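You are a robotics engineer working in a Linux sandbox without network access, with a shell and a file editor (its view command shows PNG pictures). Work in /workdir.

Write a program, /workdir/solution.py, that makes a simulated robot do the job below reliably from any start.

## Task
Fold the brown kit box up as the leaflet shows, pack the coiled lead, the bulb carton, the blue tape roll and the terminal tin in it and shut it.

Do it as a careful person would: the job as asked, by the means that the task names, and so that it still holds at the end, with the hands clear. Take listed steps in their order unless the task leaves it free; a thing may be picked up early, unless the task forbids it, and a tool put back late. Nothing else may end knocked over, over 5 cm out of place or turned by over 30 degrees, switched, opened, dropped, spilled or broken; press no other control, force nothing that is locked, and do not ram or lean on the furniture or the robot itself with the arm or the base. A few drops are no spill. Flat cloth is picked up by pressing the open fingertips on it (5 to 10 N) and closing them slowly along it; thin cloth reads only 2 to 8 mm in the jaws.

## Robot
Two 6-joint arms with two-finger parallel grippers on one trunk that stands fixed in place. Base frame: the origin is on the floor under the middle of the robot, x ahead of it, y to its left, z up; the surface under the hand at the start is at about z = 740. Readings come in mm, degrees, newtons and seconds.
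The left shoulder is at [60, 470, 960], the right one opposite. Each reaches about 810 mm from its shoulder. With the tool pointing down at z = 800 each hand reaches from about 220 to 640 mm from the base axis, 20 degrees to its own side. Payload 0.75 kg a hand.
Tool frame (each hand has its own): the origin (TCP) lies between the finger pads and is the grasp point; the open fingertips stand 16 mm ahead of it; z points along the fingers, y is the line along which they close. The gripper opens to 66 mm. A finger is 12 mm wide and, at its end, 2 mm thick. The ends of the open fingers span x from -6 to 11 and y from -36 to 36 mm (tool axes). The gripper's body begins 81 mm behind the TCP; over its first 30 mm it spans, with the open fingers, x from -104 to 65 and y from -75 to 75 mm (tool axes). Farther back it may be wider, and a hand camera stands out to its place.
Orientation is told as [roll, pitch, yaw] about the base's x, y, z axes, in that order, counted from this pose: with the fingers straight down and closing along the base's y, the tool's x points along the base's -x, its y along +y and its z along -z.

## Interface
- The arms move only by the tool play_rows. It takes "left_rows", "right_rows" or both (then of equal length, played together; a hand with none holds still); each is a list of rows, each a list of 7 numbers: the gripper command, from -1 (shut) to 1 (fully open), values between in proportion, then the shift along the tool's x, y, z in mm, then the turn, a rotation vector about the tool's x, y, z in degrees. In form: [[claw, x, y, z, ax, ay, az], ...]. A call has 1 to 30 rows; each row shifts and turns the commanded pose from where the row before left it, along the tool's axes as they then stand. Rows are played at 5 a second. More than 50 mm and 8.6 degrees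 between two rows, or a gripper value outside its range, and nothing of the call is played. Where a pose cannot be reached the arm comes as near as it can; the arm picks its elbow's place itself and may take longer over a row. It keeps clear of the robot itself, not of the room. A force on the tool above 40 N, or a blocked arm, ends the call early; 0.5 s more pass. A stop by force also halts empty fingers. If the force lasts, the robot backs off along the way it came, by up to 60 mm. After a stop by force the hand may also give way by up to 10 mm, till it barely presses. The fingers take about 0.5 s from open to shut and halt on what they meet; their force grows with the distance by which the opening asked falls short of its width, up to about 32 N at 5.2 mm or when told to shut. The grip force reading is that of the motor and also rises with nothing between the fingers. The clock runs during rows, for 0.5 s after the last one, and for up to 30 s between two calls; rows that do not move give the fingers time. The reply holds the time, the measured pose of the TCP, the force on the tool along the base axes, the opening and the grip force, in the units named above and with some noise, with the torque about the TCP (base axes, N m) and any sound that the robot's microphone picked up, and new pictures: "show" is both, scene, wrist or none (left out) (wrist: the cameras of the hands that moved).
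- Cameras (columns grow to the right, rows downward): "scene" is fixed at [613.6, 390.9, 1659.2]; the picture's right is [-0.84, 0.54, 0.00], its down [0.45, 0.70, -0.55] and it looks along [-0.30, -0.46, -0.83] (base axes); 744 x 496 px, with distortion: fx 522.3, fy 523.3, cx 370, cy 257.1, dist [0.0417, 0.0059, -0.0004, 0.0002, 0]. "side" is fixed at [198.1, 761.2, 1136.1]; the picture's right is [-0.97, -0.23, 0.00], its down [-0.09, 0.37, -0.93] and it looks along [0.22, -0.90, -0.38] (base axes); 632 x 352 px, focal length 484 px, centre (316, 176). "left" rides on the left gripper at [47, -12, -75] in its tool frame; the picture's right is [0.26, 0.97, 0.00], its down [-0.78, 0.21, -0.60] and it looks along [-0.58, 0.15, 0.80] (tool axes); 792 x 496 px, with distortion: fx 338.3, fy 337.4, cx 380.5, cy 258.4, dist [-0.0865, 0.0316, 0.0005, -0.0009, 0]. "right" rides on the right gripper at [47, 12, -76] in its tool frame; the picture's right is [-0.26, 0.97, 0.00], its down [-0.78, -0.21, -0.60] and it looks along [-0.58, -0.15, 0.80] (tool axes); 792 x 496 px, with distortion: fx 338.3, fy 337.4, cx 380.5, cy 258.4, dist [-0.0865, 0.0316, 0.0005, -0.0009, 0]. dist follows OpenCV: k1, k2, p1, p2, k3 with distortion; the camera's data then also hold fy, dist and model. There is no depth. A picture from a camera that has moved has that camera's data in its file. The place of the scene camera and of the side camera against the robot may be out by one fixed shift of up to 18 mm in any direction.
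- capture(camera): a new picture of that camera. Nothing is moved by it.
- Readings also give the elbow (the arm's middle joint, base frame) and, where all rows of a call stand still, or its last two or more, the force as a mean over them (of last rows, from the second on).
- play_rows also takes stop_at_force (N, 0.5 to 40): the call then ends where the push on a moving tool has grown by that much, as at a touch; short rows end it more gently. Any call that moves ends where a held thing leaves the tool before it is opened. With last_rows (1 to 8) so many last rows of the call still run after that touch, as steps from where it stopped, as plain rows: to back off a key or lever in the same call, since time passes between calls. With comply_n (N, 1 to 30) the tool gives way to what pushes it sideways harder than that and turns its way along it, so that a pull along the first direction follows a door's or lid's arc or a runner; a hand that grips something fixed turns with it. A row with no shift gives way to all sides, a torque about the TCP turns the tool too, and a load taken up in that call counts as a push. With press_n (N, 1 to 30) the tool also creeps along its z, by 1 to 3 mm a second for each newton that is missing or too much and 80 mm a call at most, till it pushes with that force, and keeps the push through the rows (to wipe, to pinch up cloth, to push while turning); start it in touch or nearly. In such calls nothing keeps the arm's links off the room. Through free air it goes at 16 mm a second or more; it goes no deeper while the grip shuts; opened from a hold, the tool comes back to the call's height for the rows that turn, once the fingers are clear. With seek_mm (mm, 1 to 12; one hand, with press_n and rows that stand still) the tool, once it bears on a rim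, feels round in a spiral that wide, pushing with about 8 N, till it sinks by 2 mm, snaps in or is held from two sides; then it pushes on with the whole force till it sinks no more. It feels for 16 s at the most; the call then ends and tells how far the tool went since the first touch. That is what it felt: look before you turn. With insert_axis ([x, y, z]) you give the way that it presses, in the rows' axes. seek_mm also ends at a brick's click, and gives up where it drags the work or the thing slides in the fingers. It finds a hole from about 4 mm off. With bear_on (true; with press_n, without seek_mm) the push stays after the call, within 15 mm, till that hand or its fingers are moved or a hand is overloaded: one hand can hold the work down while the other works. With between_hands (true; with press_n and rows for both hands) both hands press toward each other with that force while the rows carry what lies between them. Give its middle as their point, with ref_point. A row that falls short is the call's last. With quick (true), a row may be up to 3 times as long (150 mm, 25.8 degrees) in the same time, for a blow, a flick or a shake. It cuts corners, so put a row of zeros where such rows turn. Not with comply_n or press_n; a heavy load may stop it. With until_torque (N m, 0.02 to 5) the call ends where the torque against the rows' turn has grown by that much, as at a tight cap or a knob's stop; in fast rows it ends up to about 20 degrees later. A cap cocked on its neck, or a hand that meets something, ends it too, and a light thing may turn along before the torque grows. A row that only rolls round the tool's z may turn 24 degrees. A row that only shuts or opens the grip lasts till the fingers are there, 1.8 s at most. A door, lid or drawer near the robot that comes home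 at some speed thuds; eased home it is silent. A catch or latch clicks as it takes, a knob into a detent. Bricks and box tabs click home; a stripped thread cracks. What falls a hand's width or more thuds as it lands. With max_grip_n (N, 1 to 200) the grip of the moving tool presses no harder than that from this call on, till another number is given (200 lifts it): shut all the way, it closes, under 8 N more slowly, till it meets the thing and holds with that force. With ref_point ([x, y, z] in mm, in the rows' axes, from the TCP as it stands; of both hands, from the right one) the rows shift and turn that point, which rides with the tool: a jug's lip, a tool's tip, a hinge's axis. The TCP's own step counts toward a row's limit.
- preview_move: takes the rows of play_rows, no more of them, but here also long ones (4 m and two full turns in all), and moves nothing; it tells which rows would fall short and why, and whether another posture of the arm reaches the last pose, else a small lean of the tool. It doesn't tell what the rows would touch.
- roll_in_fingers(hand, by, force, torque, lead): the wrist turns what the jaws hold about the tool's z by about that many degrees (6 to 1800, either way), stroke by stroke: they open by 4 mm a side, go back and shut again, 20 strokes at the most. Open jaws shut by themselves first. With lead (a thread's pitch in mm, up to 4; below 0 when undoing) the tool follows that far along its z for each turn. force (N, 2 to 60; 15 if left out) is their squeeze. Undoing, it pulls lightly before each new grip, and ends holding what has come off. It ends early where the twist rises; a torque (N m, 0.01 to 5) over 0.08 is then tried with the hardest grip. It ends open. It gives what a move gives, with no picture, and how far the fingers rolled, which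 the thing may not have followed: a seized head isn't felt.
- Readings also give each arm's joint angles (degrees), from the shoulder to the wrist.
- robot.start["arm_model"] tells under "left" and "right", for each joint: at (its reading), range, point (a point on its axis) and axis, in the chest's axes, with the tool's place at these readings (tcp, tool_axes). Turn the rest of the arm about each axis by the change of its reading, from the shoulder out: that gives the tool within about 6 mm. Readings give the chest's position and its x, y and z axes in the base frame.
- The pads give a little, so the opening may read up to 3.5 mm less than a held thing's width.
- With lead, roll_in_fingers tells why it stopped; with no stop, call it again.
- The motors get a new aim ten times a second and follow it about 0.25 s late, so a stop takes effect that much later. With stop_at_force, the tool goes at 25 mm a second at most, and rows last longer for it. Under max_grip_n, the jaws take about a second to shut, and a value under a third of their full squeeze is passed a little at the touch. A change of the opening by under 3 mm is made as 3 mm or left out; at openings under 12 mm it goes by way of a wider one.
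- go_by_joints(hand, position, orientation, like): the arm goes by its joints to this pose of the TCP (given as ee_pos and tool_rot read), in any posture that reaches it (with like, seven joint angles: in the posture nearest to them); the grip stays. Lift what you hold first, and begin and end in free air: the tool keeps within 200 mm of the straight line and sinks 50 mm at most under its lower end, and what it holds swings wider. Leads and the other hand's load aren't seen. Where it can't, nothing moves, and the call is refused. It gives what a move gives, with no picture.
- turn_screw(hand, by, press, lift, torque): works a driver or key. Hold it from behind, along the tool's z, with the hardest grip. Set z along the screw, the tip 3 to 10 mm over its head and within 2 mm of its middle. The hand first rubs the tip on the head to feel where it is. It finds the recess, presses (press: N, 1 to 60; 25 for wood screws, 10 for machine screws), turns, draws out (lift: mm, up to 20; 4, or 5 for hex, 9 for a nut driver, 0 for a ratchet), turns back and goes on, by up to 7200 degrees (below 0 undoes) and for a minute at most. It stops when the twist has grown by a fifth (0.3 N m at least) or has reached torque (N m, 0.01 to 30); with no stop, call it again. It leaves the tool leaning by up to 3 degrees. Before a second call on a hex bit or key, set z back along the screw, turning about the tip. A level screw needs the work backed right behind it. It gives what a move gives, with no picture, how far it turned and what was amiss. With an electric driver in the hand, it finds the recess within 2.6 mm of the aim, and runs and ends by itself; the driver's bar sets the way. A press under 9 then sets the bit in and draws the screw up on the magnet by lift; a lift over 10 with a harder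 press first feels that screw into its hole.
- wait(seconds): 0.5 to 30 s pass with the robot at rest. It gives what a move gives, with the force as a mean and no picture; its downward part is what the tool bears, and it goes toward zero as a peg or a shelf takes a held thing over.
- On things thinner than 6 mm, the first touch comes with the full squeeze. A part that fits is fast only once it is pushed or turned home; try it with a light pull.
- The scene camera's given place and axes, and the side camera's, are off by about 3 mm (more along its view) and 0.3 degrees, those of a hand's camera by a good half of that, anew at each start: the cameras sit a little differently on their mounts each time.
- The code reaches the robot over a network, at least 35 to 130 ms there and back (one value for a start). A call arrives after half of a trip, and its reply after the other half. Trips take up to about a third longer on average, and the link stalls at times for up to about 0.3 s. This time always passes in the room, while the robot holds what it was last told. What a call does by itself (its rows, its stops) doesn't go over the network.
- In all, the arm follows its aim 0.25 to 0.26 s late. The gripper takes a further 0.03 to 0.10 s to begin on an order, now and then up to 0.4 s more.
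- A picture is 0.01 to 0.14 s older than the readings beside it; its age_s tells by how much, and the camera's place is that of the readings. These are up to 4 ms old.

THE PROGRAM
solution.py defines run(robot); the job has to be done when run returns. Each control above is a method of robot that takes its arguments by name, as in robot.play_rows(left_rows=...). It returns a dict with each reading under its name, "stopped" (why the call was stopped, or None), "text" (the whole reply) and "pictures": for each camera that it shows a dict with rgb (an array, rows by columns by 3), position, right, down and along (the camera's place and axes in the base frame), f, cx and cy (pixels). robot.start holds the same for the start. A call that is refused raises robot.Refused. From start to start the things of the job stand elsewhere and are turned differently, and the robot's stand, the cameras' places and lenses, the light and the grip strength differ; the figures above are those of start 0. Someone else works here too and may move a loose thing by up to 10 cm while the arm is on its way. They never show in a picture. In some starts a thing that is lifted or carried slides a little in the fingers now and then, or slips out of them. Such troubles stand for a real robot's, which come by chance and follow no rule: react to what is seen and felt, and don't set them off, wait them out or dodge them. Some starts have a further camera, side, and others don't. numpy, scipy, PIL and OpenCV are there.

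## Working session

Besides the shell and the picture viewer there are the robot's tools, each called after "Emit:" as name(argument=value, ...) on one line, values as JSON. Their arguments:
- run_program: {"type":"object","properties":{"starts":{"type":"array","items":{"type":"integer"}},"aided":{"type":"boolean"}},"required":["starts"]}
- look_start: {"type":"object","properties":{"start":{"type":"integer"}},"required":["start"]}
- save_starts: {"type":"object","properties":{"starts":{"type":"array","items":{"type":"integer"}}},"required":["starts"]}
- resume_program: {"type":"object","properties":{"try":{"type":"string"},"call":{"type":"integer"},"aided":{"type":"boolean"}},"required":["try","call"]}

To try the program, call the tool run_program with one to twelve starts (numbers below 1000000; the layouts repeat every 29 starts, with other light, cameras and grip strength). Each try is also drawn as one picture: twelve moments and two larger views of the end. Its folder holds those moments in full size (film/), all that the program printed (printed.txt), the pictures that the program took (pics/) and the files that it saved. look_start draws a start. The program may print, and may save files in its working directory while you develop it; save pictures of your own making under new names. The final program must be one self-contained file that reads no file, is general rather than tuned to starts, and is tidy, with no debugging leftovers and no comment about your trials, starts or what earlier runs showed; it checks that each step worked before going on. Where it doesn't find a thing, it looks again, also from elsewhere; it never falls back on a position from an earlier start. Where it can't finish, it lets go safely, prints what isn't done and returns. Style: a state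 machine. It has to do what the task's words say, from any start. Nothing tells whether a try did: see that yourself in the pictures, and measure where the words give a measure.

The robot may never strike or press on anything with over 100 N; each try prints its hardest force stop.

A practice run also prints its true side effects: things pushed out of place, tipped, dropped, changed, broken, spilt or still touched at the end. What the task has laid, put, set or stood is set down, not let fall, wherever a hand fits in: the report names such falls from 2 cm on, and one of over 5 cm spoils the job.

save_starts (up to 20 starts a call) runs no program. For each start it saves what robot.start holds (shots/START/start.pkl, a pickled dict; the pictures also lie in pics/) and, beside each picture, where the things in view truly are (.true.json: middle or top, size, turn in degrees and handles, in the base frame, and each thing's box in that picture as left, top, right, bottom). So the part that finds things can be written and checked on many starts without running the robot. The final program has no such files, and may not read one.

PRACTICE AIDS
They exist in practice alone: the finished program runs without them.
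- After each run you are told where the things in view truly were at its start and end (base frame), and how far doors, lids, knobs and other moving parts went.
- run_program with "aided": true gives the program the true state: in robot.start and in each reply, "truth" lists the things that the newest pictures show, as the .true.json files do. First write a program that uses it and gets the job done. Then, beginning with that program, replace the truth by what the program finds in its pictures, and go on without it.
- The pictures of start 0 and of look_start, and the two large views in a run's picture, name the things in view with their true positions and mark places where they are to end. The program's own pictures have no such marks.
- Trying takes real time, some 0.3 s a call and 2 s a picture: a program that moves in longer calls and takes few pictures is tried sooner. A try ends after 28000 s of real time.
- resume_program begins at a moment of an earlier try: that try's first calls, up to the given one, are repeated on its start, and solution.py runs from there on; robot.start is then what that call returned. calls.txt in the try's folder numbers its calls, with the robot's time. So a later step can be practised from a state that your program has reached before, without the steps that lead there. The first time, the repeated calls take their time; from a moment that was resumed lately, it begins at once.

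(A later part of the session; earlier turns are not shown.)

```bash
cd /workdir; cat src/c_vision.py
```

```text
# ---------------------------------------------------------------- pictures

CAMERA_PLACE = {"left": vec(43.2, -12.3, -90.8), "right": vec(43.2, 12.3, -90.8)}


def grid(xs, ys, z):
    x, y = np.meshgrid(xs, ys, indexing="ij")
    return np.stack([x, y, np.full(x.shape, float(z))], -1)


def contrast(colour, a, b):
    return (colour[..., a] - colour[..., b]) / (colour[..., a] + colour[..., b] + 0.02)


def hue(c):
    """0 for yellow, 1 for red; highlights and shadows leave it as it is."""
    return (c[..., 0] - c[..., 1]) / np.maximum(c[..., 0] - c[..., 2], 0.01)


def is_card(c):
    return (contrast(c, 0, 2) > 0.17) & (abs(hue(c) - 0.5) < 0.15) & (c[..., 0] > 0.15)


def is_table(c):
    return (c.min(-1) > 0.55) & (np.ptp(c, axis=-1) < 0.13 * c.max(-1))


class View:
    """One picture of a hand's camera. Its colours are scaled so that the table top is (1, 1, 1)."""

    def __init__(self, shot, arm):
        self.hand = arm.hand
        self.focal, self.centre = vec(shot["f"], shot.get("fy", shot["f"])), vec(shot["cx"], shot["cy"])
        self.dist = np.array(shot.get("dist", [0.0] * 5), float)
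        u, _, v = np.linalg.svd(np.column_stack([shot["right"], shot["down"], shot["along"]]))
        self.on_hand = pose(CAMERA_PLACE[arm.hand], arm.reading[:3, :3].T @ u @ v)
        self.q = inverse(arm.hand, pose(shot["position"], u @ v) @ inv(self.on_hand))[0]
        self.pose = self.camera(arm.base, arm.offset, arm.mount)
        self.image = cv2.GaussianBlur(np.asarray(shot["rgb"], np.float32), (0, 0), 0.8)
        seen = self.colours(self.project(grid(range(260, 640, 10), range(-600, 600, 10), TABLE_Z))).reshape(-1, 3)
        grey = seen[(np.ptp(seen, axis=1) < 0.2 * seen.max(1)) & (seen[:, 1] > 0.6 * arm.white[1])]
        white = np.median(grey[grey[:, 1] >= 0.65 * np.percentile(grey[:, 1], 95)], 0) if len(grey) > 100 else arm.white
        arm.white = arm.white if arm.white.any() else white
        self.image /= np.maximum(white, 1)

    def camera(self, base, offset, mount):
        return base @ forward(self.hand, self.q + offset) @ self.on_hand @ mount

    def project(self, points, camera=None):
        camera = self.pose if camera is None else camera
        X = (np.asarray(points, float) - camera[:3, 3]) @ camera[:3, :3]
        depth = np.maximum(X[..., 2], 1e-3)
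        x, y = np.clip(X[..., 0] / depth, -3, 3), np.clip(X[..., 1] / depth, -3, 3)
        k1, k2, p1, p2 = self.dist[:4]
        r = np.minimum(x * x + y * y, 2.5)
        k = 1 + k1 * r + k2 * r * r
        return np.stack([x * k + 2 * p1 * x * y + p2 * (r + 2 * x * x),
                         y * k + p1 * (r + 2 * y * y) + 2 * p2 * x * y], -1) * self.focal + self.centre

    def on_plane(self, uv, z):
        K = np.array([[self.focal[0], 0, self.centre[0]], [0, self.focal[1], self.centre[1]], [0, 0, 1]])
        ray = self.pose[:3, :3] @ [*cv2.undistortPoints(np.array([[uv]], float), K, self.dist)[0, 0], 1]
        return self.pose[:3, 3] + ray * (z - self.pose[2, 3]) / min(ray[2], -1e-3)

    def colours(self, uv):
        return np.stack([sample(self.image[..., k], uv) for k in range(3)], -1)

    def card_map(self):
        """1 on card, -1 beside it, 0 where a hand or a thing may hide it."""
        bare = (self.image.min(-1) > 0.5) & (abs(contrast(self.image, 0, 2) - 0.03) < 0.11)
        return is_card(self.image) - cv2.morphologyEx(bare.astype(np.float32), cv2.MORPH_OPEN, np.ones((5, 5)))


def sample(image, uv):
    return map_coordinates(image, [uv[..., 1], uv[..., 0]], order=1)


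def normals(along):
    return along[:, ::-1] * [1, -1] / (norm(along, axis=1)[:, None] + 1e-9)


def nudge(x):
    return pose(x[:3], turn(x[3:6]))


# ---------------------------------------------------------------- seeing the box

def panel_samples():
    """Points round and on the panels, as (panel's number, x, y, z); those round them also with their direction."""
    rim, along, faces = [], [], []
    for k, (_, _, _, outline) in enumerate(PANELS.values()):
        corners = np.array(outline, float)
        for a, b in zip(corners, np.roll(corners, -1, 0)):
            for p in np.linspace(a, b, 2 + int(norm(b - a) / 6))[:-1]:
                rim.append([k, *p, 0])
                along.append([0, *unit(b - a), 0] if min(norm(p - a), norm(p - b)) > 2 else [0] * 4)
        faces += [[k, *p] for p in grid(np.arange(-133, 140, 19), np.arange(-188, 345, 19), 0).reshape(-1, 3)
                  if cv2.pointPolygonTest(corners.astype(np.float32), tuple(p[:2]), False) > 0]
    return np.array(rim), np.array(along), np.array(faces)


RIM, RIM_ALONG, FACES = panel_samples()


def placed(samples, angles):
    """Where such points are in the box's frame at these crease angles."""
    T = np.array([folded(name, angles) for name in PANELS])[samples[:, 0].astype(int)]
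    return np.einsum("nij,nj->ni", T[:, :3, :3], samples[:, 1:]) + T[:, :3, 3]


def silhouette(view, camera, angles):
    """The picture that the box covers, for a camera pose in the box's frame."""
    mask = np.zeros(view.image.shape[:2], np.uint8)
    for z in (0, CARD):
        uv = np.round(view.project(placed(RIM + [0, 0, 0, z], angles), camera) * 8).astype(np.int32)
        for k in range(len(PANELS)):
            cv2.fillPoly(mask, [uv[RIM[:, 0] == k]], 1, shift=3)
    return mask.astype(np.float32)


def find_rim(view, camera, angles, reach):
    """Points of the box's expected outline, where each is really seen, and the outward direction there."""
    mask, rim, along = silhouette(view, camera, angles), RIM[RIM_ALONG.any(1)], RIM_ALONG[RIM_ALONG.any(1)]
    uv, top, ahead = (view.project(placed(rim + d, angles), camera) for d in (0, [0, 0, 0, CARD], along))
    across = normals(ahead - uv)
    across *= np.where(sample(mask, uv + 4 * across) > sample(mask, uv - 4 * across), -1, 1)[:, None]
    outer = ((top - uv) * across).sum(1) > 0
    rim[outer, 3], uv[outer] = CARD, top[outer]
    keep = (sample(mask, uv + 2 * across) + sample(mask, uv + 6 * across) < 0.3) & (sample(mask, uv - 4 * across) > 0.9)
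    rim, uv, across = rim[keep], uv[keep], across[keep]
    steps = np.arange(-reach - 3, reach + 3.01, 0.5)
    colour = view.colours(uv[:, None] + across[:, None] * steps[:, None])
    brown, tint = colour[..., 0] - colour[..., 2], contrast(colour, 0, 2)
    fall = (brown[:, :-4] - brown[:, 4:])[:, 4:-4]
    fall[~is_card(colour[:, :-12]) | (colour[:, 12:].max(-1) < 0.4) | (tint[:, :-12] - tint[:, 12:] < 0.1)] = 0
    k, i = np.clip(fall.argmax(1), 1, fall.shape[1] - 2), np.arange(len(uv))
    a, b, c = fall[i, k - 1], fall[i, k], fall[i, k + 1]
    found = (b > 0.04) & (b >= a) & (b >= c) & (a > 0) & (c > 0)
    offset = steps[k + 6] + 0.25 * (a - c) / (a - 2 * b + c - 1e-9)
    return rim[found], (uv + across * offset[:, None])[found], across[found]


def rim_misses(view, camera, angles, rim, uv, across):
    return ((view.project(placed(rim, angles), camera) - uv) * across).sum(1)


def search_box(views, box, angles, shift, twist):
    """The pose within this shift and twist at which the most of the box falls on card."""
    points, best = placed(FACES, angles), (-np.inf, box)
    shifts = grid(*[np.arange(-shift, shift + 1, 13)] * 2, 0).reshape(-1, 1, 3)
    maps = [cv2.blur(v.card_map(), (9, 9)) for v in views]
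    for yaw in np.arange(-twist, twist + 1, 6):
        turned = box @ pose([0, 0, 0], rz(yaw))
        score = sum(sample(m, v.project(apply(turned, points) + shifts)).sum(1) for v, m in zip(views, maps))
        if score.max() > best[0]:
            best = score.max(), shifted(turned, *shifts[score.argmax(), 0])
    return best[1]


def search_angle(views, box, angles, name):
    """The angle of a crease at which the box's silhouette covers the card best."""
    maps, tried = [v.card_map() for v in views], range(0, 116, 5)
    scores = [sum((silhouette(v, inv(box) @ v.pose, {**angles, name: a}) * m).sum() for v, m in zip(views, maps))
              - abs(a - angles.get(name, 0)) for a in tried]
    return tried[int(np.argmax(scores))]


def track_box(views, box, angles, reaches=(24, 12, 6, 4)):
    """Fits the box's pose and its bent creases to its outline; also tells how many points of that agree."""
    bent = [name for name in angles if angles[name]]

    def unpack(x):
        return box @ pose([x[0], x[1], 0], rz(x[2])), {name: angles[name] + d for name, d in zip(bent, x[3:])}

    def misses(x):
        T, A = unpack(x)
        return np.concatenate([rim_misses(v, inv(T) @ v.pose, A, *rim) for v, rim in zip(views, rims)]) / 3

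    x = np.zeros(3 + len(bent))
    for reach in reaches:
        T, A = unpack(x)
        rims = [find_rim(v, inv(T) @ v.pose, A, reach) for v in views]
        x, r = robust_fit(misses, x, [20, 20, 5] + [4] * len(bent), max(0.4, reach / 15), 4)
    return *unpack(x), int((abs(r) < 0.7).sum())


def disagreement(views, box, angles):
    """The share of the box's silhouette on which the pictures show something else."""
    covered = np.concatenate([v.card_map()[silhouette(v, inv(box) @ v.pose, angles) > 0] for v in views])
    return ((covered < 0).sum() + 1) / ((covered != 0).sum() + 1)


# ---------------------------------------------------------------- calibrating the arms on the flat blank

# The silhouette of an open finger: for each edge its ends and its outward direction.
FINGER_EDGES = np.array([((-4.6, 32.5, -2), (-18.3, 36.2, -40), (-1, 0, 0)),
                         ((-3.7, 32.5, -0.8), (3.7, 32.5, -0.8), (0, -1, 1)),
                         ((5.7, 35.4, -3), (12.6, 47.7, -35), (1, 0, 0))])


def mount_from_fingers(view):
    """The shift of a hand's camera on its mount, from where it sees its open fingers."""
    edges = np.concatenate([FINGER_EDGES, FINGER_EDGES * [1, -1, 1]])
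    points, along, outward = np.array([(a + s * (b - a), unit(b - a), out)
                                       for a, b, out in edges for s in np.linspace(0, 1, 8)]).transpose(1, 0, 2)
    x = np.zeros(3)
    for reach in (25, 12, 5):
        uv, ahead, beside = (view.project(points + d, view.on_hand @ pose(x)) for d in (0, along, outward))
        across = normals(ahead - uv)
        across *= np.sign((across * (beside - uv)).sum(1))[:, None]
        steps = np.arange(-reach, reach + 0.01, 0.5)
        light = view.colours(uv[:, None] + across[:, None] * steps[:, None]).max(-1)
        rise = (light[:, 4:] - light[:, :-4]) * (light[:, :-4] < 0.45)
        seen, found = uv + across * steps[rise.argmax(1) + 2][:, None], rise.max(1) > 0.1
        x, _ = robust_fit(lambda x: ((view.project(points, view.on_hand @ pose(x)) - seen) * across).sum(1)[found],
                             x, [3] * 3, reach / 5)
    return x


def lock_on(view, box):
    """The points of the flat blank's outline that a picture shows, wherever its camera really is."""
    camera, x = inv(box) @ view.pose, np.zeros(6)
    for reach in (40, 24, 14, 8, 4):
        rim = find_rim(view, camera @ nudge(x), {}, reach)
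        x, r = robust_fit(lambda x: rim_misses(view, camera @ nudge(x), {}, *rim), x, [20] * 3 + [4] * 3, max(0.6, reach / 6))
    return [part[abs(r) < 1.5] for part in rim]


def calibrate(views, box):
    """Fits the errors of each arm's stand, joints and camera, and the blank's pose; also counts the pictures that agree."""
    rims = [lock_on(v, search_box([v], box, {}, 78, 6)) for v in views]
    shifts = {h: np.median([mount_from_fingers(v) for v in views if v.hand == h], 0) for h in HANDS}

    def unpack(x):
        errors = {h: (pose(shoulder(h)) @ nudge(part) @ pose(-shoulder(h)), part[6:12], pose(shifts[h]) @ nudge(part[12:]))
                  for h, part in zip(HANDS, x[3:].reshape(2, 18))}
        return errors, box @ pose([x[0], x[1], 0], rz(x[2]))

    def cameras(x):
        errors, blank = unpack(x)
        return [inv(blank) @ v.camera(*errors[v.hand]) for v in views]

    def misses(x):
        return [rim_misses(v, camera, {}, *rim) / 3 for v, camera, rim in zip(views, cameras(x), rims)]

    x, spread = np.zeros(39), [40, 40, 5] + ([3, 3, 3, 0.3, 0.3, 0.01] + [1.5] * 6 + [0.4] * 3 + [0.2] * 3) * 2
    for reach in (12, 5, 4):
        x, _ = robust_fit(lambda x: np.concatenate(misses(x)), x, spread, 0.5)
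        rims = [find_rim(v, camera, {}, reach) for v, camera in zip(views, cameras(x))]
    agree = [v.hand for v, r in zip(views, misses(x)) if (abs(r) < 0.4).sum() > max(30, 0.7 * len(r))]
    return *unpack(x), min(agree.count(h) for h in HANDS)


# ---------------------------------------------------------------- seeing the table and the things on it

def find_table_edge(views):
    """A frame on the table's near edge, its y along that edge, or None."""
    xs, ys, seen = np.arange(190, 320, 0.5), np.arange(-450, 451, 10), []
    for view in views:
        colour = view.colours(view.project(grid(xs, ys, TABLE_Z)))
        beyond = np.lib.stride_tricks.sliding_window_view(is_table(colour), 40, 0).all(-1)[6:]
        rise = (colour[4:, :, 2] - colour[:-4, :, 2])[:len(beyond)] * beyond
        seen += [(xs[k + 2], y) for k, y, step in zip(rise.argmax(0), ys, rise.max(0)) if step > 0.1]
    if len(seen) < 30:
        return None
    x, y = np.array(seen).T
    lines = grid(xs, np.arange(-0.1, 0.1, 0.002), 0).reshape(-1, 3)
    at, slope, _ = lines[(abs(lines[:, :1] + lines[:, 1:2] * y - x) < 1.5).sum(1).argmax()]
    near = abs(at + slope * y - x) < 2.5
    if near.sum() < 30 or np.ptp(y[near]) < 250:
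        return None
    slope, at = np.polyfit(y[near], x[near], 1)
    return pose([at, 0, TABLE_Z], rz(-atand(slope, 1)))


Kind = namedtuple("Kind", "length width band slot shows")  # band: the heights between which it shows its colour
ITEMS = {
    "coiled lead": Kind(54, 54, (5, 17), (-31, -29), lambda c: (c.max(-1) < 0.42) & (contrast(c, 0, 2) < 0.15)),
    "bulb carton": Kind(60, 30, (0, 28), (38, -29), lambda c: (hue(c) < 0.33) & (c[..., 0] - c[..., 2] > 0.33)),
    "blue tape roll": Kind(54, 54, (0, 19), (-31, 36), lambda c: contrast(c, 2, 0) > 0.2),
    "terminal tin": Kind(48, 48, (15, 21), (33, 36), lambda c: (hue(c) > 0.75) & (c[..., 0] - c[..., 1] > 0.25))}
COMPASS = np.array([(cosd(a), sind(a)) for a in range(0, 360, 10)])


def item_corners(kind):
    ring = COMPASS if kind.length == kind.width else np.array([(1, 1), (1, -1), (-1, 1), (-1, -1)])
    return np.array([(x * kind.length / 2, y * kind.width / 2, z) for x, y in ring for z in kind.band])


def find_item(view, kind):
    """The poses at which this picture shows such a thing, each with how badly its outline fits, in mm."""
    mask = cv2.morphologyEx(kind.shows(view.image).astype(np.uint8), cv2.MORPH_CLOSE, np.ones((7, 7)))
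    mask = cv2.morphologyEx(mask, cv2.MORPH_OPEN, np.ones((3, 3)))
    corners, found = item_corners(kind), []
    for contour in cv2.findContours(mask, cv2.RETR_EXTERNAL, cv2.CHAIN_APPROX_NONE)[0]:
        hull = cv2.convexHull(contour)[:, 0]
        if len(contour) < 40 or hull.min() < 2 or (hull.max(0) > np.array(mask.shape[::-1]) - 3).any():
            continue
        extent = (hull @ COMPASS.T).max(0) + 0.5
        middle = view.on_plane((hull.min(0) + hull.max(0)) / 2, TABLE_Z + np.mean(kind.band))
        scale = norm(middle - view.pose[:3, 3]) / view.focal[0]
        if not 0.6 < (extent[:18] + extent[18:]).max() * scale / kind.length < 2.2 or middle[0] > 780:
            continue

        def at(x):
            return pose([middle[0] + x[0], middle[1] + x[1], TABLE_Z], rz(x[2]))

        def misses(x):
            return ((view.project(apply(at(x), corners)) @ COMPASS.T).max(0) - extent) * scale

        yaw = min(range(-90, 90, 15), key=lambda a: norm(misses([0, 0, a])))
        x, r = robust_fit(misses, [0, 0, yaw], [30, 30, 300], 2.0)
        found.append((float(np.sqrt(np.mean(r ** 2))), at(x)))
    return found


def best_sighting(views, kind, near=None):
    """The pose of a thing from the picture in which it fits best, or None."""
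    seen = [(misfit + norm(T[:3, 3] - v.pose[:3, 3]) / 200, T) for v in views for misfit, T in find_item(v, kind)
            if misfit < 3.5 and (near is None or norm((T - near)[:2, 3]) < 140)]
    return min(seen, key=lambda s: s[0])[1] if seen else None


def bare_spots(views):
    """Places on the table with nothing on it for a hand's width round them."""
    points = grid(np.arange(200, 700, 5), np.arange(-640, 641, 5), TABLE_Z)
    bare = np.any([is_table(v.colours(v.project(points))) for v in views], 0).astype(np.uint8)
    bare = np.pad(cv2.morphologyEx(bare, cv2.MORPH_CLOSE, np.ones((2, 2))), 1)
    room = 5 * cv2.distanceTransform(bare, cv2.DIST_L2, 5)[1:-1, 1:-1]
    return points[::2, ::2][room[::2, ::2] > 55]
```

```bash
cd /workdir; sed -n 1,330p src/u_job.py
```

```text
# ---------------------------------------------------------------- the job

F, B = HANDS  # the left hand works at the box's front, the right one at its lid
FAR, NEAR = -1, 1
CAUGHT = 30  # how far a pinch bends the panel that it takes
# Where the hands pass low beyond the box's ends.
HAND_LANES = np.array([(x, y, TABLE_Z) for y, x0, x1 in ((335, 335, 385), (270, 335, 530), (-410, 400, 450))
                       for x in np.linspace(x0, x1, 5)])
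SIDES, WINGS = ([(panel, s) for s in (FAR, NEAR)] for panel in ("side", "wing"))


def place(x, y):
    return pose([x, y, TABLE_Z], rz(180))


def tilted(side, angle, pivot=86):
    """The motion that rolls the box so that this side comes off the table."""
    return pose([-side * pivot, 0, 0], ry(-side * angle)) @ pose([side * pivot, 0, 0])


def check(condition, complaint):
    if not condition:
        raise Trouble(complaint)


class Bench:
    """What is known of the table, the box and the things, and the moves that all steps share."""

    def __init__(self, robot):
        self.rig = Rig(robot)
        self.arm, self.faults = self.rig.arm, (Trouble, robot.Refused)
        self.box, self.angles, self.edge, self.items, self.spots = None, {}, None, {}, None
        self.handle = None  # the front hand's pose in the box's frame while it holds the box
        self.load = None  # the hand that carries a thing, and its pose at which the thing would stand on the table
        self.views = []  # the first pictures, kept till the table is surveyed
        self.unsure = ()  # the creases that the present step is working
        self.attempt = 0

    # ------------------------------------------------------------ moves

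    def way_to(self, hand, T, height):
        start = raised(self.arm[hand].aim, height)
        return [start] + swing(hand, start, raised(T, height)) + [T]

    def go(self, hand, T, gap, height=110):
        """Up, across and down to T."""
        way = self.way_to(hand, T, height)
        self.rig.move({hand: way}, gaps={hand: [self.arm[hand].gap] + [gap] * (len(way) - 1)})

    def shift(self, hand, *v, speed=25.0):
        self.rig.move({hand: shifted(self.arm[hand].aim, *v)}, speed)

    def lookout(self, hand, middle=0, height=200):
        """A pose on the hand's own side from which it sees this part of the box."""
        s = SIGN[hand]
        x, y, _ = apply(self.box, [30, middle if hand == B else 0, 0])
        return within_reach(hand, aimed([x, y - s * (height - 45), TABLE_Z + height], 78 * s, 90))

    def home(self, *hands):
        for hand in hands:
            self.go(hand, self.lookout(hand), OPEN)

    def park(self, hand):
        self.go(hand, aimed([330, -400 * SIGN[hand], TABLE_Z + 240], 0, 90), OPEN)

    def hold(self, hand, point, heading, dip=60, roll=0, force=10, above=15):
        """Presses on a point of the box with two fingertips."""
        T = self.box @ aimed([*point, CARD][:3], heading, dip, roll)
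        self.go(hand, shifted(T, 0, 0, above), 0)
        self.rig.settle(hand, within=1.5)
        self.rig.move({hand: T}, 6)
        self.rig.bear(hand, force)

    def let_up(self, hand):
        self.rig.bear(hand, 0)
        self.shift(hand, 0, 0, 20, speed=8)

    def pinch(self, hand, least=0.6, most=3.5):
        check(least < self.rig.grip(hand, 0, 4) < most, "a pinch missed the card")

    def let_go(self, hand, gap=OPEN, back=45):
        self.rig.grip(hand, gap)
        self.handle = None if hand == F else self.handle
        self.rig.move({hand: self.arm[hand].aim @ pose([0, 0, -back])}, 12)

    def release_all(self):
        """Sets down what is carried and takes both hands off the work."""
        if self.load and self.arm[self.load[0]].width > 20:
            self.rig.move({self.load[0]: self.load[1]}, 8)
        self.load = self.handle = None
        for hand in (B, F):
            arm = self.arm[hand]
            if arm.push.any():
                self.rig.bear(hand, 0)
            arm.trim[:] = 0
            self.rig.grip(hand, min(OPEN, arm.width + 14), max_grip_n=200)
            if arm.aim[2, 3] < TABLE_Z + 170:
                back = arm.aim @ pose([0, 0, -45])
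                self.rig.move({hand: back if inverse(hand, back)[1] > 1 else shifted(arm.aim, 0, 0, 45)}, 10)

    def recover(self):
        self.release_all()
        if self.edge is not None:
            self.look(*self.unsure, middle=60)

    # ------------------------------------------------------------ looking

    def views_from(self, poses):
        for hand, T in poses:
            self.go(hand, T, OPEN)
            if self.arm[hand].width < OPEN - 3:
                self.rig.grip(hand, OPEN)
            yield self.rig.picture(hand)

    def look(self, *unsure, middle=0, hands=HANDS):
        """Finds the box and its creases anew with the free hands, searching for the unsure creases' angles."""
        hands = hands if self.handle is None else [B]
        for height, shift, twist in ((200, 0, 0), (280, 130, 30), (330, 200, 60)):
            views = list(self.views_from([(h, self.lookout(h, middle, height)) for h in hands]))
            box, angles = search_box(views, self.box, self.angles, shift + 26, twist + 6), dict(self.angles)
            for _ in range(2):
                for name in unsure:
                    angles[name] = search_angle(views, box, angles, name)
                box, angles, agreeing = track_box(views, box, angles)
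            if agreeing > 50 and disagreement(views, box, angles) < 0.06:
                self.box = box
                self.angles.update({name: angles[name] for name in unsure})
                if self.handle is not None:
                    self.handle = inv(box) @ self.arm[F].aim
                return
        raise Trouble("the box isn't to be seen")

    def scan_poses(self, hand, wide):
        places = [(320, 250), (320, 450)] + wide * [(470, 560), (520, 350), (520, 170), (330, 60)]
        return [(hand, within_reach(hand, aimed([x, -y * SIGN[hand], TABLE_Z + 260], 0, 97))) for x, y in places]

    def hunt(self, name):
        """Searches the whole table for a thing."""
        for hand in HANDS:
            self.park(OTHER[hand])
            for view in self.views_from(self.scan_poses(hand, True)):
                item = best_sighting([view], ITEMS[name])
                if item is not None:
                    self.items[name] = item
                    return
        raise Trouble(f"the {name} isn't to be seen")

    # ------------------------------------------------------------ moving things

    def hand_for(self, name):
        return F if self.items[name][1, 3] > 0 else B

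    def carry_item(self, name, destinations, height):
        """Takes a thing to the first of the hand poses that destinations gives for a grasp, and sets it down there."""
        kind, hand, planned = ITEMS[name], self.hand_for(name), None
        for _ in range(5):
            item = self.items[name]
            if planned is None or norm((item - planned)[:2, 3]) > 12 or abs(wrap(yaw_of(item) - yaw_of(planned))) > 20:
                plan = next(((T, width, goal) for T, width, cost in item_grasps(hand, item, kind)
                             for goal in destinations(hand, item, T, cost)
                             if reachable(hand, goal, raised(goal, height + 7))), None)
                check(plan, f"the {name} can't be reached")
                planned, (grasp, width, goal) = item, plan
                grasp = inv(item) @ grasp
            self.go(hand, item @ grasp @ pose([0, 0, -50]), OPEN, 95)
            self.rig.settle(hand, within=2)
            seen = best_sighting([self.rig.picture(hand)], kind, item)
            if seen is None:
                self.shift(hand, 0, 0, 130)
                seen = best_sighting([self.rig.picture(hand)], kind)
            if seen is None:
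                self.hunt(name)
                raise Trouble(f"the {name} has been moved")
            twist = 0 if kind.length == kind.width else wrap(2 * (yaw_of(seen) - yaw_of(item))) / 2
            self.items[name] = pose(seen[:3, 3], rz(yaw_of(item) + twist))
            if norm((seen - item)[:2, 3]) < 6 and abs(twist) < 8:
                break
        grasp = self.items[name] @ grasp
        self.rig.move({hand: grasp @ pose([0, 0, -kind.band[1] - 2])}, 10, gaps={hand: min(OPEN, width + 26)})
        self.rig.settle(hand, within=1)
        self.rig.move({hand: grasp}, 5)
        self.rig.settle(hand, within=1.5, tries=3)
        check(self.arm[hand].miss[2] < 6, f"the hand came down on the {name}")
        check(abs(self.rig.grip(hand, 0, 8, max_grip_n=14) - width) < 6, f"the hand missed the {name}")
        self.load = hand, grasp
        self.go(hand, raised(goal, height + 7), 0, height + 7)
        self.load = hand, goal
        self.rig.settle(hand, within=2)
        self.rig.move({hand: shifted(goal, 0, 0, 7)}, 10)
        self.rig.settle(hand, within=1.5, tries=2)
        self.rig.move({hand: goal}, 3)
        check(self.arm[hand].width > width - 8, f"the {name} slipped")
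        self.load, self.items[name] = None, goal @ inv(grasp) @ self.items[name]
        self.rig.grip(hand, min(OPEN, self.arm[hand].width + 8), max_grip_n=200)
        self.rig.move({hand: raised(goal @ pose([0, 0, -65]), 70)}, 10)
        self.rig.grip(hand, OPEN)
        seen = best_sighting([self.rig.picture(hand)], kind, self.items[name])
        check(seen is not None, f"the {name} isn't where it was set down")
        self.items[name] = seen

    def set_aside(self, name, keep_free):
        """Moves a thing to the nearest bare spot that is clear of these points and easy to reach."""
        def destinations(hand, item, grasp, _):
            others = np.array([T[:3, 3] for other, T in self.items.items() if other != name])
            spots = self.spots[(distance_to(self.spots, keep_free) > 68) & (distance_to(self.spots, others) > 88)
                               & (abs(norm((self.spots - shoulder(hand))[:, :2], axis=1) - 420) < 130)]
            for spot in sorted(spots, key=lambda p: norm(p - item[:3, 3])):
                yield pose(spot, rz(heading_from(hand, spot) - heading_from(hand, item[:3, 3]))) @ pose(-item[:3, 3]) @ grasp
        self.carry_item(name, destinations, 40)

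    def handy(self, name):
        grasps = item_grasps(self.hand_for(name), self.items[name], ITEMS[name])
        return next(grasps, (0, 0, np.inf))[2] <= 10

    # ------------------------------------------------------------ moving the box

    def at_edge(self, distance, y):
        return self.edge @ pose([distance, y, 0], rz(180))

    def drag(self, goal):
        """Slides the flat blank with both hands pressed on it."""
        boxes = [blend(self.box, goal, s) for s in np.linspace(0, 1, 5)]
        ways = {h: [pointing(h, apply(box, [0, 10 + 160 * SIGN[h], CARD])) for box in boxes] for h in HANDS}
        for h in HANDS:
            self.go(h, shifted(ways[h][0], 0, 0, 12), 0)
        self.rig.settle(*HANDS, within=2)
        self.rig.move({h: ways[h][0] for h in HANDS}, 4)
        for h in HANDS:
            self.rig.bear(h, 6)
        self.rig.move({h: ways[h][1:] for h in HANDS}, 7, 2)
        for h in HANDS:
            self.rig.bear(h, 0)
        self.rig.move({h: shifted(self.arm[h].aim, 0, 0, 30) for h in HANDS}, 8)
        self.box = goal

    def take_box(self):
        """Pinches the box at its front, by the finished wall or else by the raised inner wall."""
        if self.angles.get("front", 0) > 80:
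            handle = aimed([0, -82.85, 20], 90, 90, -90)
            self.go(F, self.box @ shifted(handle, 0, 0, 45), 28)
            self.rig.settle(F, within=2)
            self.rig.move({F: self.box @ handle}, 10)
            self.rig.settle(F)
            self.pinch(F, 5, 10)
        else:
            handle = folded("inner", {"top": 48}) @ aimed(panel_point("inner", 0, 25, CARD / 2), 85, 0, -90)
            self.go(F, self.box @ shifted(handle, 0, -32, 0), 58)
            self.rig.settle(F, within=2)
            self.rig.move({F: self.box @ handle}, 8)
            self.rig.settle(F, within=2)
            self.pinch(F)
            self.angles["top"] = 48
        self.handle = handle

    def carry_box(self, goal, middle=0):
        if self.handle is None:
            self.take_box()
        for _ in range(3):
            self.rig.move({F: goal @ self.handle}, 8, 2)
            self.box = goal
            self.look(middle=middle)
            if norm((self.box - goal)[:2, 3]) < 7 and abs(wrap(yaw_of(self.box) - yaw_of(goal))) < 3:
                return
        raise Trouble("the box doesn't follow the hand")

    def leave_box(self, goal, *unsure, middle=0):
        """Sees to it that the box stands about there with the hands off it."""
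        if norm((self.box - goal)[:2, 3]) > 25 or abs(wrap(yaw_of(self.box) - yaw_of(goal))) > 6:
            self.carry_box(goal, middle)
        if self.handle is not None:
            self.let_go(F, 36, 60)
            self.look(*unsure, middle=middle)

    # ------------------------------------------------------------ working creases

    def catch(self, hand, name, grasp, box, gap, reach, drop):
        """Pinches a flat panel of the tilted box, coming in from beside it."""
        T = box @ folded(name, {name: CAUGHT}) @ grasp
        inside = shifted(T, 0, 0, -drop)
        self.go(hand, shifted(inside, *(box[:3, :2] @ PANELS[name][2] * reach)), gap, 130)
        self.rig.settle(hand, within=2)
        self.rig.move({hand: [inside, T]}, 6)
        self.rig.settle(hand, within=2)
        self.pinch(hand)

    def crank(self, hand, name, grasp, *angles):
        """Rolls the pinched panel about its crease, against the table."""
        way = [a for start, end in zip(angles, angles[1:]) for a in np.linspace(start, end, 6)]
        self.rig.move({hand: [self.box @ folded(name, {name: a}) @ grasp for a in way]}, 8)

    def overfold(self, hand, name, along, heading, goal):
        """Presses a raised panel far beyond upright, so that it springs back to upright."""
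        def way(start, end):
            return [raised(self.box @ behind(name, a, depth_of(name) - 11, along, aimed([0, 0, 0], heading, 55)[:3, :3]), 9)
                    for a in np.linspace(start, end, 2 + int(abs(end - start) / 8))]
        forth, back = way(min(self.angles[name], 75) - 14, goal), way(goal, 75)
        self.go(hand, shifted(forth[0], *(self.box[:3, :2] @ PANELS[name][2] * 14)), OPEN)
        self.rig.settle(hand, within=2.5, tries=3)
        self.rig.move({hand: forth}, 8)
        for _ in range(8):
            if pressed_angle(name, inv(self.box) @ self.arm[hand].at) > goal - 4:
                break
            self.rig.settle(hand, tries=1)
        self.rig.wait(10)
        self.arm[hand].trim[:] = 0
        self.rig.move({hand: back + [raised(back[-1], 90)]}, 10)
        self.angles[name] = 90


class Job(Bench):
    """The steps. Each checks its work and raises Trouble if it has to be done again."""

    def find_blank(self):
        shift = 40 * self.attempt
        poses = [(h, aimed([380, -(290 - shift) * SIGN[h], TABLE_Z + 350 - shift], 80 * SIGN[h], 90)) for h in HANDS]
        self.views = list(self.views_from(poses))
        found = [search_box([v], pose([430, 0, TABLE_Z]), {}, 260, 180) for v in self.views]
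        agreeing = [len(lock_on(v, box)[0]) for v, box in zip(self.views, found)]
        check(max(agreeing) > 70, "the flat box isn't to be seen")
        self.box = found[int(np.argmax(agreeing))]
        if self.box[0, 0] > 0 and not isinstance(self.rig.robot, Mirror):
            self.rig.mirror()
            return "find the flat box"

    def calibrate_arms(self):
        views = list(self.views)
        for hand in HANDS:
            self.park(OTHER[hand])
```

```bash
cd /workdir; sed -n 330,660p src/u_job.py
```

```text
            self.park(OTHER[hand])
            views += self.views_from((hand, T) for T in survey_poses(hand, apply(self.box, [0, 40 + 30 * self.attempt, 0])))
        errors, self.box, agreeing = calibrate(views, self.box)
        check(agreeing >= 4, "the pictures of the flat box don't agree")
        for hand, arm in self.arm.items():
            arm.base, arm.offset, arm.mount = errors[hand]
        for view in views:
            view.pose = view.camera(*errors[view.hand])
        self.views = views

    def survey_table(self):
        for hand in (B, F):
            self.views += self.views_from(self.scan_poses(hand, self.attempt > 0))
        edge = find_table_edge(self.views)
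        check(edge is not None, "the table's edge isn't to be seen")
        for name, kind in ITEMS.items():
            self.items[name] = best_sighting(self.views, kind)
            check(self.items[name] is not None, f"the {name} isn't to be seen")
        spots = bare_spots(self.views)
        self.edge, self.spots, self.views = edge, spots[(spots[:, 0] > edge[0, 3] + 60) & (spots[:, 0] < 610)], []

    def make_room(self):
        """Sets aside what lies where the box will be moved, and what is hard to reach."""
        stations = [self.at_edge(72, 0), self.at_edge(86, -20), place(460, 15)]
        blank = placed(np.vstack([RIM, FACES]), {})
        swept = np.vstack([apply(blend(a, b, s), blank) for a, b in zip([self.box] + stations, stations)
                           for s in (0, 0.3, 0.7, 1)] + [HAND_LANES])
        for name in sorted(ITEMS, key=lambda name: -abs(self.items[name][1, 3])):
            if distance_to(self.items[name][None, :3, 3], swept)[0] < 55 or not self.handy(name):
                self.park(OTHER[self.hand_for(name)])
                self.set_aside(name, swept)

    def lay_over_edge(self):
        goal = self.at_edge(72, 0)
        for _ in range(7):
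            self.look()
            off = inv(goal) @ self.box
            if abs(off[0, 3]) < 7 and abs(off[1, 3]) < 15 and abs(yaw_of(off)) < 2.5:
                return
            self.drag(blend(self.box, goal, min(1.2, 40 / (abs(yaw_of(off)) + 1))))
        raise Trouble("the flat box doesn't follow the hands")

    def crease_front(self):
        """Seesaws the blank on the table's edge, pinches the lifted front end and bends it at the wall's top."""
        if self.attempt:
            self.lay_over_edge()
        pivot, lever = (inv(self.edge) @ self.box)[0, 3], min(36, self.edge[0, 3] - 212)
        press = self.box @ aimed([pivot + lever, 50, 8], -45, 60, 90)
        self.go(B, press, 0)
        self.rig.settle(B)
        self.shift(B, 0, 0, -4 - 0.36 * lever - 2 * self.attempt, speed=2)
        self.rig.settle(B, tries=2)
        check(self.arm[B].miss[2] < 3, "the blank doesn't tip")
        grasp = aimed(panel_point("top", -25, -1, CARD / 2), 85, 0, -90)
        self.catch(F, "top", grasp, self.box @ tilted(FAR, 18, pivot), 54, 62, 0)
        self.rig.move({F: self.box @ folded("top", {"top": 60}) @ grasp, B: shifted(press, 0, 0, 15)}, 4, 3)
        self.home(B)
        self.crank(F, "top", grasp, 60, 100, 50)
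        self.handle, self.angles["top"] = folded("top", {"top": 50}) @ grasp, 50

    def raise_panel(self, name, station, along, heading):
        """Tilts the box with the front hand so that the other one can pinch a panel and bend it up."""
        if self.angles.get(name, 0) > 35:
            return
        middle, tilt = 0 if name in SIDES else 150, 17 + 3 * self.attempt
        side, self.unsure = FAR if name == "flap" else name[1], [name]
        self.carry_box(station, middle)
        self.rig.move({F: self.box @ tilted(side, tilt) @ self.handle}, 5, 2)
        grasp = aimed(panel_point(name, along, depth_of(name) - 27, CARD / 2), heading, 0, -90 * side)
        self.catch(B, name, grasp, self.box @ tilted(side, tilt), OPEN, 30, 8)
        steps = np.linspace(0, 1, 5)[1:]
        boxes = [self.box @ tilted(side, tilt * (1 - s)) for s in steps]
        self.rig.move({F: [box @ self.handle for box in boxes],
                       B: [box @ folded(name, {name: CAUGHT + 35 * s}) @ grasp for box, s in zip(boxes, steps)]}, 5)
        self.crank(B, name, grasp, CAUGHT + 35, 100, 70)
        self.let_go(B)
        self.angles[name] = 47
        self.look(middle=middle)

    def stand_up(self, names, station, worker, along, held):
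        """Overfolds two raised panels while the other hand holds the box down."""
        middle, s = 0 if names == SIDES else 150, SIGN[worker]
        self.unsure = names
        self.leave_box(station, *names, middle=middle)
        self.hold(OTHER[worker], (0, held), 90 * s, 58)
        for name in names:
            if self.angles[name] < 84:
                self.overfold(worker, name, along, -90 * s, 152 + 4 * self.attempt)
        self.let_up(OTHER[worker])
        self.look(*names, middle=middle)
        check(min(self.angles[name] for name in names) > 80, "a wall doesn't stay up")

    def flatten_front(self):
        """Presses the inner wall down again, out of the ears' way."""
        way = [self.box @ aimed(apply(folded("top", {"top": a}), [0, -172, 4]), 90, 90 - a / 3) for a in (70, 50, 30, 10, -8)]
        self.go(F, way[0], 0, 90)
        self.rig.move({F: way[1:]}, 6)
        self.rig.bear(F, 4)
        self.rig.wait(4)
        self.let_up(F)
        self.angles["top"] = 17

    def fold_ears(self, hand):
        t, ears = int(SIGN[hand]), [("ear", s, int(SIGN[hand])) for s in (FAR, NEAR)]
        self.leave_box(place(385, 0))
        self.hold(OTHER[hand], (0, -50 * t), 90 * t)
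        if hand == F and self.angles["top"] > 25:
            self.flatten_front()
        for name in ears:
            if self.angles.get(name, 0) > 60:
                continue
            grasp = hand_pose([name[1] * 114, t * 122, CARD / 2], [-name[1], 0.1 * t, 0], camera=[0, t, 0])
            way = [self.box @ folded(name, {PANELS[name][0]: 88, name: a}) @ grasp
                   for a in np.linspace(self.angles.get(name, 0) - 25, 140, 34)]
            self.go(hand, way[0], OPEN, 90)
            self.rig.settle(hand, within=2)
            self.pinch(hand)
            self.rig.move({hand: way[1:]})
            self.rig.wait(5)
            self.rig.move({hand: way[-2:-14:-1]})
            check(self.arm[hand].width > 0.6, "an ear slipped")
            self.rig.grip(hand, 30)
            self.rig.move({hand: raised(self.arm[hand].aim, 90)})
            self.angles[name] = 80
        self.let_up(OTHER[hand])
        self.look()

    def raise_front(self):
        raised_before = self.angles.get("front", 0) > 25
        if not raised_before:
            self.leave_box(place(385, 0))
        self.hold(B, (0, 26), -95, 66, 180)
        self.unsure = "front", "top", "inner"
        if raised_before:
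            return
        self.take_box()
        grasp = inv(folded("inner", {"top": 48})) @ self.handle

        def way(angles):
            return [self.box @ folded("inner", {"front": a, "top": b}) @ grasp for a, b in angles]
        self.rig.move({F: way((a, 48 - 0.3 * a) for a in range(7, 85, 7))}, 8)
        self.rig.wait(3)
        self.rig.move({F: way((a, 60 - 0.45 * a) for a in range(77, 44, -7))}, 8)
        self.let_go(F)
        self.angles.update(front=42, top=35)

    def roll_in(self):
        """With one finger behind the front wall, the other sweeps the inner wall over and down."""
        def key(front, inner, dip):
            foot, inward = vec(-85.7, CARD / 2), vec(sind(front), cosd(front))
            upper = foot + 55 * vec(-cosd(front), sind(front)) + 42 * vec(sind(inner), cosd(inner)) + 2 * vec(-cosd(inner), sind(inner))
            return *upper, ((upper - foot) @ inward + 1) / cosd(front - dip), dip

        def stroke(*keys):
            way = [self.box @ aimed([-15, y - gap / 2 * sind(dip), z - gap / 2 * cosd(dip)], 90, dip, -90) for y, z, gap, dip in keys]
            self.rig.move({F: way}, 5, 4, {F: [gap for _, _, gap, _ in keys]})
        self.raise_front()
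        self.go(F, self.box @ aimed([-15, -168, 44], 90, 40, -90), 14)
        stroke((-160, 50, 14, 40), (-120, 64, 22, 36), key(85, 45, 30))
        self.arm[F].push = -4 * UP
        for keys in ([key(88, 70, 38), key(88, 95, 48)], [key(88, 120, 60)], [key(88, 140, 72)], [key(89, 160, 84)]):
            stroke(*keys)
        self.rig.move({F: self.box @ aimed([-15, -76, 11], 90, 93, -90)}, 3, 3)
        self.rig.grip(F, 0, 6)
        self.arm[F].push = 0 * UP
        for _ in range(6):
            for dip in (80, 96):
                self.rig.move({F: self.box @ aimed([-15, -86 + self.arm[F].width / 2, 14], 90, dip, -90)}, spin=3)
            if self.arm[F].width < 9:
                break
        check(5 < self.arm[F].width < 9, "the inner wall doesn't close up")
        self.rig.grip(F, 30)
        self.shift(F, 0, 0, 65)
        self.angles.update({"front": 90, "top": 86, "inner": 93, **{name: 90 for name in SIDES}})
        self.angles.update({("ear", s, -1): 90 for s in (FAR, NEAR)})

    def latch(self):
        """Presses the wall's top till the tabs click into their slots."""
        for x, y, force in ((-15, -81, 13), (-45, -82.5, 16), (45, -82.5, 16), (-15, -83, 20)):
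            if self.rig.clicks < 2:
                self.hold(F, (x, y, 55), 90, 90, -90, force, 8)
                self.let_up(F)
        if self.arm[B].push.any():
            self.let_up(B)
        self.look()
        check(self.rig.clicks >= 2, "the tabs haven't clicked home")

    def pack(self, name):
        def destinations(_, item, grasp, cost):
            for side in (1, -1) if cost < 25 else ():
                slot = self.box @ pose([*ITEMS[name].slot, CARD], rz(90 + 90 * side - atand(grasp[1, 1], grasp[0, 1])))
                yield slot @ pose(-item[:3, 3]) @ grasp
        self.leave_box(place(378, 0), middle=60)
        self.park(OTHER[self.hand_for(name)])
        if not self.handy(name):
            self.set_aside(name, apply(self.box, placed(FACES, self.angles)))
        self.carry_item(name, destinations, 66)
        check((abs((inv(self.box) @ self.items[name])[:2, 3]) < 50).all(), f"the {name} isn't in the box")

    def hold_by_tin(self):
        self.hold(F, (*(inv(self.box) @ self.items["terminal tin"])[:2, 3], 22.5), 90, 60, 180, 8)

    def lift_lid(self):
        """The front hand holds the box down; the other one lifts the lid by its flap, so that the back wall's crease gives."""
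        self.leave_box(place(378, 0), middle=60)
        self.look("flap", middle=150)
        self.unsure = "back", "lid", "flap"
        if self.angles.get("back", 0) > 10:
            return
        self.hold_by_tin()
        grasp = aimed(panel_point("flap", 0, 19, CARD / 2), -90, 0, 90)

        def way(angles):
            return [self.box @ folded("flap", {"back": b, "flap": f}) @ grasp for b, f in angles]
        T, = way([(0, 50)])
        self.go(B, T @ pose([0, 0, -40]), 28)
        self.rig.settle(B, within=2)
        self.rig.move({B: T}, 8)
        self.pinch(B)
        self.rig.move({B: way([(b, 47 - b / 5) for b in range(6, 73, 6)] + [(b, 47 - b / 9) for b in range(66, 35, -6)])}, 12)
        self.let_go(B)
        self.angles.update(back=16, lid=11)

    def push_lid(self):
        """The back hand gets behind the lid and pushes it over till the flap hangs above the front wall."""
        def behind_lid(lean, off=0):
            """The lean is that of the lid from lying flat; the back wall goes first."""
            back = max(self.angles["back"], min(90, lean * 15 / 16))
            point = apply(folded("lid", {"back": back, "lid": lean - back}), [0, 245, -2 - off])
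            return self.box @ aimed(point, -90, np.interp(lean, [30, 96, 110, 158], [12, 21, 22, 34]), 90)
        start = np.clip(self.angles["back"] + self.angles["lid"] - 5, 30, 150)
        if start < 80 and not self.arm[F].push.any():
            self.hold_by_tin()
        T = behind_lid(start, 8)
        self.go(B, shifted(T, *(self.box[:3, 1] * 90 * (start < 100) + UP * 30 * (start >= 100))), 0, 260)
        self.rig.move({B: [T] + [behind_lid(lean) for lean in np.arange(start, 111, 10)]}, 10)
        if self.arm[F].push.any():
            self.let_up(F)
            self.rig.move({F: [self.box @ aimed(p, 90, 60, 180) for p in ([20, -40, 70], [0, -170, 110])]})
        self.rig.move({B: [behind_lid(lean) for lean in np.linspace(max(start, 116), 158, 8)]}, 8)
        self.rig.settle(B, within=2)
        self.angles.update(back=89, lid=68)

    def shut(self):
        """The front hand straddles the lid's edge, bends the flap in and lowers it; the other backs the box."""
        def key(slope, flap, lever=25, off=0):
            angles = {"back": 90, "lid": 90 - slope, "flap": flap}
            upper = apply(folded("lid", angles), [0, 282, -1 - off])
            lower = apply(folded("flap", angles), panel_point("flap", 0, lever, -1 - off))
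            return self.box @ aimed((upper + lower) / 2, 90, atand(*(upper - lower)[1:]), -90), norm(upper - lower)

        def stroke(*keys):
            self.rig.move({F: [T for T, _ in keys]}, 4, 4, {F: [gap for _, gap in keys]})
        self.unsure = "back", "lid", "flap"
        self.push_lid()
        self.look(hands=[F])
        self.go(F, *key(22, 47, off=10), 140)
        self.rig.settle(F, within=2)
        stroke(key(22, 47), key(22, 60))
        self.rig.move({B: [self.arm[B].aim @ pose([0, 0, -120]), self.box @ aimed([0, 102, 45], -90, 40, 90)]})
        self.rig.settle(B, within=2, tries=2)
        self.rig.move({B: self.box @ aimed([0, 87, 45], -90, 40, 90)}, 4)
        stroke(*[key(22, flap) for flap in range(70, 121, 10)])
        self.rig.settle(F, within=2, tries=2)
        stroke(key(18, 120), key(14.5, 116))
        check(self.arm[F].miss[2] < 8, "the flap doesn't go in")
        stroke(key(12, 110, 19), key(10, 104, 14))
        stroke(*[(self.box @ aimed([0, -62 - 20 * sind(dip), z - 20 * cosd(dip)], 90, dip, -90), 40)
                 for z, dip in ((74, 66), (63, 76), (53, 84))])
        self.rig.wait(12)
        self.let_go(B, 0)
        self.shift(F, 0, 0, 25, speed=8)
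        self.angles.update(back=88, lid=92, flap=88)
        self.look("lid")
        check(self.angles["lid"] > 80, "the lid doesn't stay shut")


ATTEMPTS = 5
STEPS = {
    "find the flat box": Job.find_blank,
    "calibrate the arms": Job.calibrate_arms,
    "survey the table": Job.survey_table,
    "make room": Job.make_room,
    "lay the blank over the table's edge": Job.lay_over_edge,
    "get hold of the blank": Job.crease_front,
    "raise the far side": lambda job: job.raise_panel(("side", FAR), job.at_edge(86, -20), 30, -45),
    "raise the near side": lambda job: job.raise_panel(("side", NEAR), place(460, 15), 30, -175),
    "stand the sides up": lambda job: job.stand_up(SIDES, place(380, 0), F, -45, 50),
    "fold the front ears in": lambda job: job.fold_ears(F),
    "fold the back ears in": lambda job: job.fold_ears(B),
    "roll the front wall in": Job.roll_in,
    "latch the front wall": Job.latch,
    "raise the far wing": lambda job: job.raise_panel(("wing", FAR), job.at_edge(90, 80), 225, -45),
    "raise the near wing": lambda job: job.raise_panel(("wing", NEAR), place(460, 120), 225, -175),
    "raise the flap": lambda job: job.raise_panel("flap", place(380, 60), -20, -70),
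    "stand the wings up": lambda job: job.stand_up(WINGS, place(380, 60), B, 250, 160),
    **{f"pack the {name}": lambda job, name=name: job.pack(name) for name in ITEMS},
    "lift the lid": Job.lift_lid,
    "shut the box": Job.shut}


def work(job, state):
    """Runs the state machine: a step leads on to the next, names another, or is tried again after a new look."""
    states = list(STEPS) + ["done"]
    while state != "done" and job.attempt < ATTEMPTS:
        try:
            if job.attempt:
                job.recover()
            state, job.attempt, job.unsure = STEPS[state](job) or states[states.index(state) + 1], 0, ()
        except job.faults as trouble:
            print(f"{state}: {trouble}")
            job.attempt += 1
    if state != "done":
        with suppress(*job.faults):
            job.release_all()
        print("Not done:", "; ".join(states[states.index(state):-1]))


def run(robot):
    work(Job(robot), "find the flat box")
```

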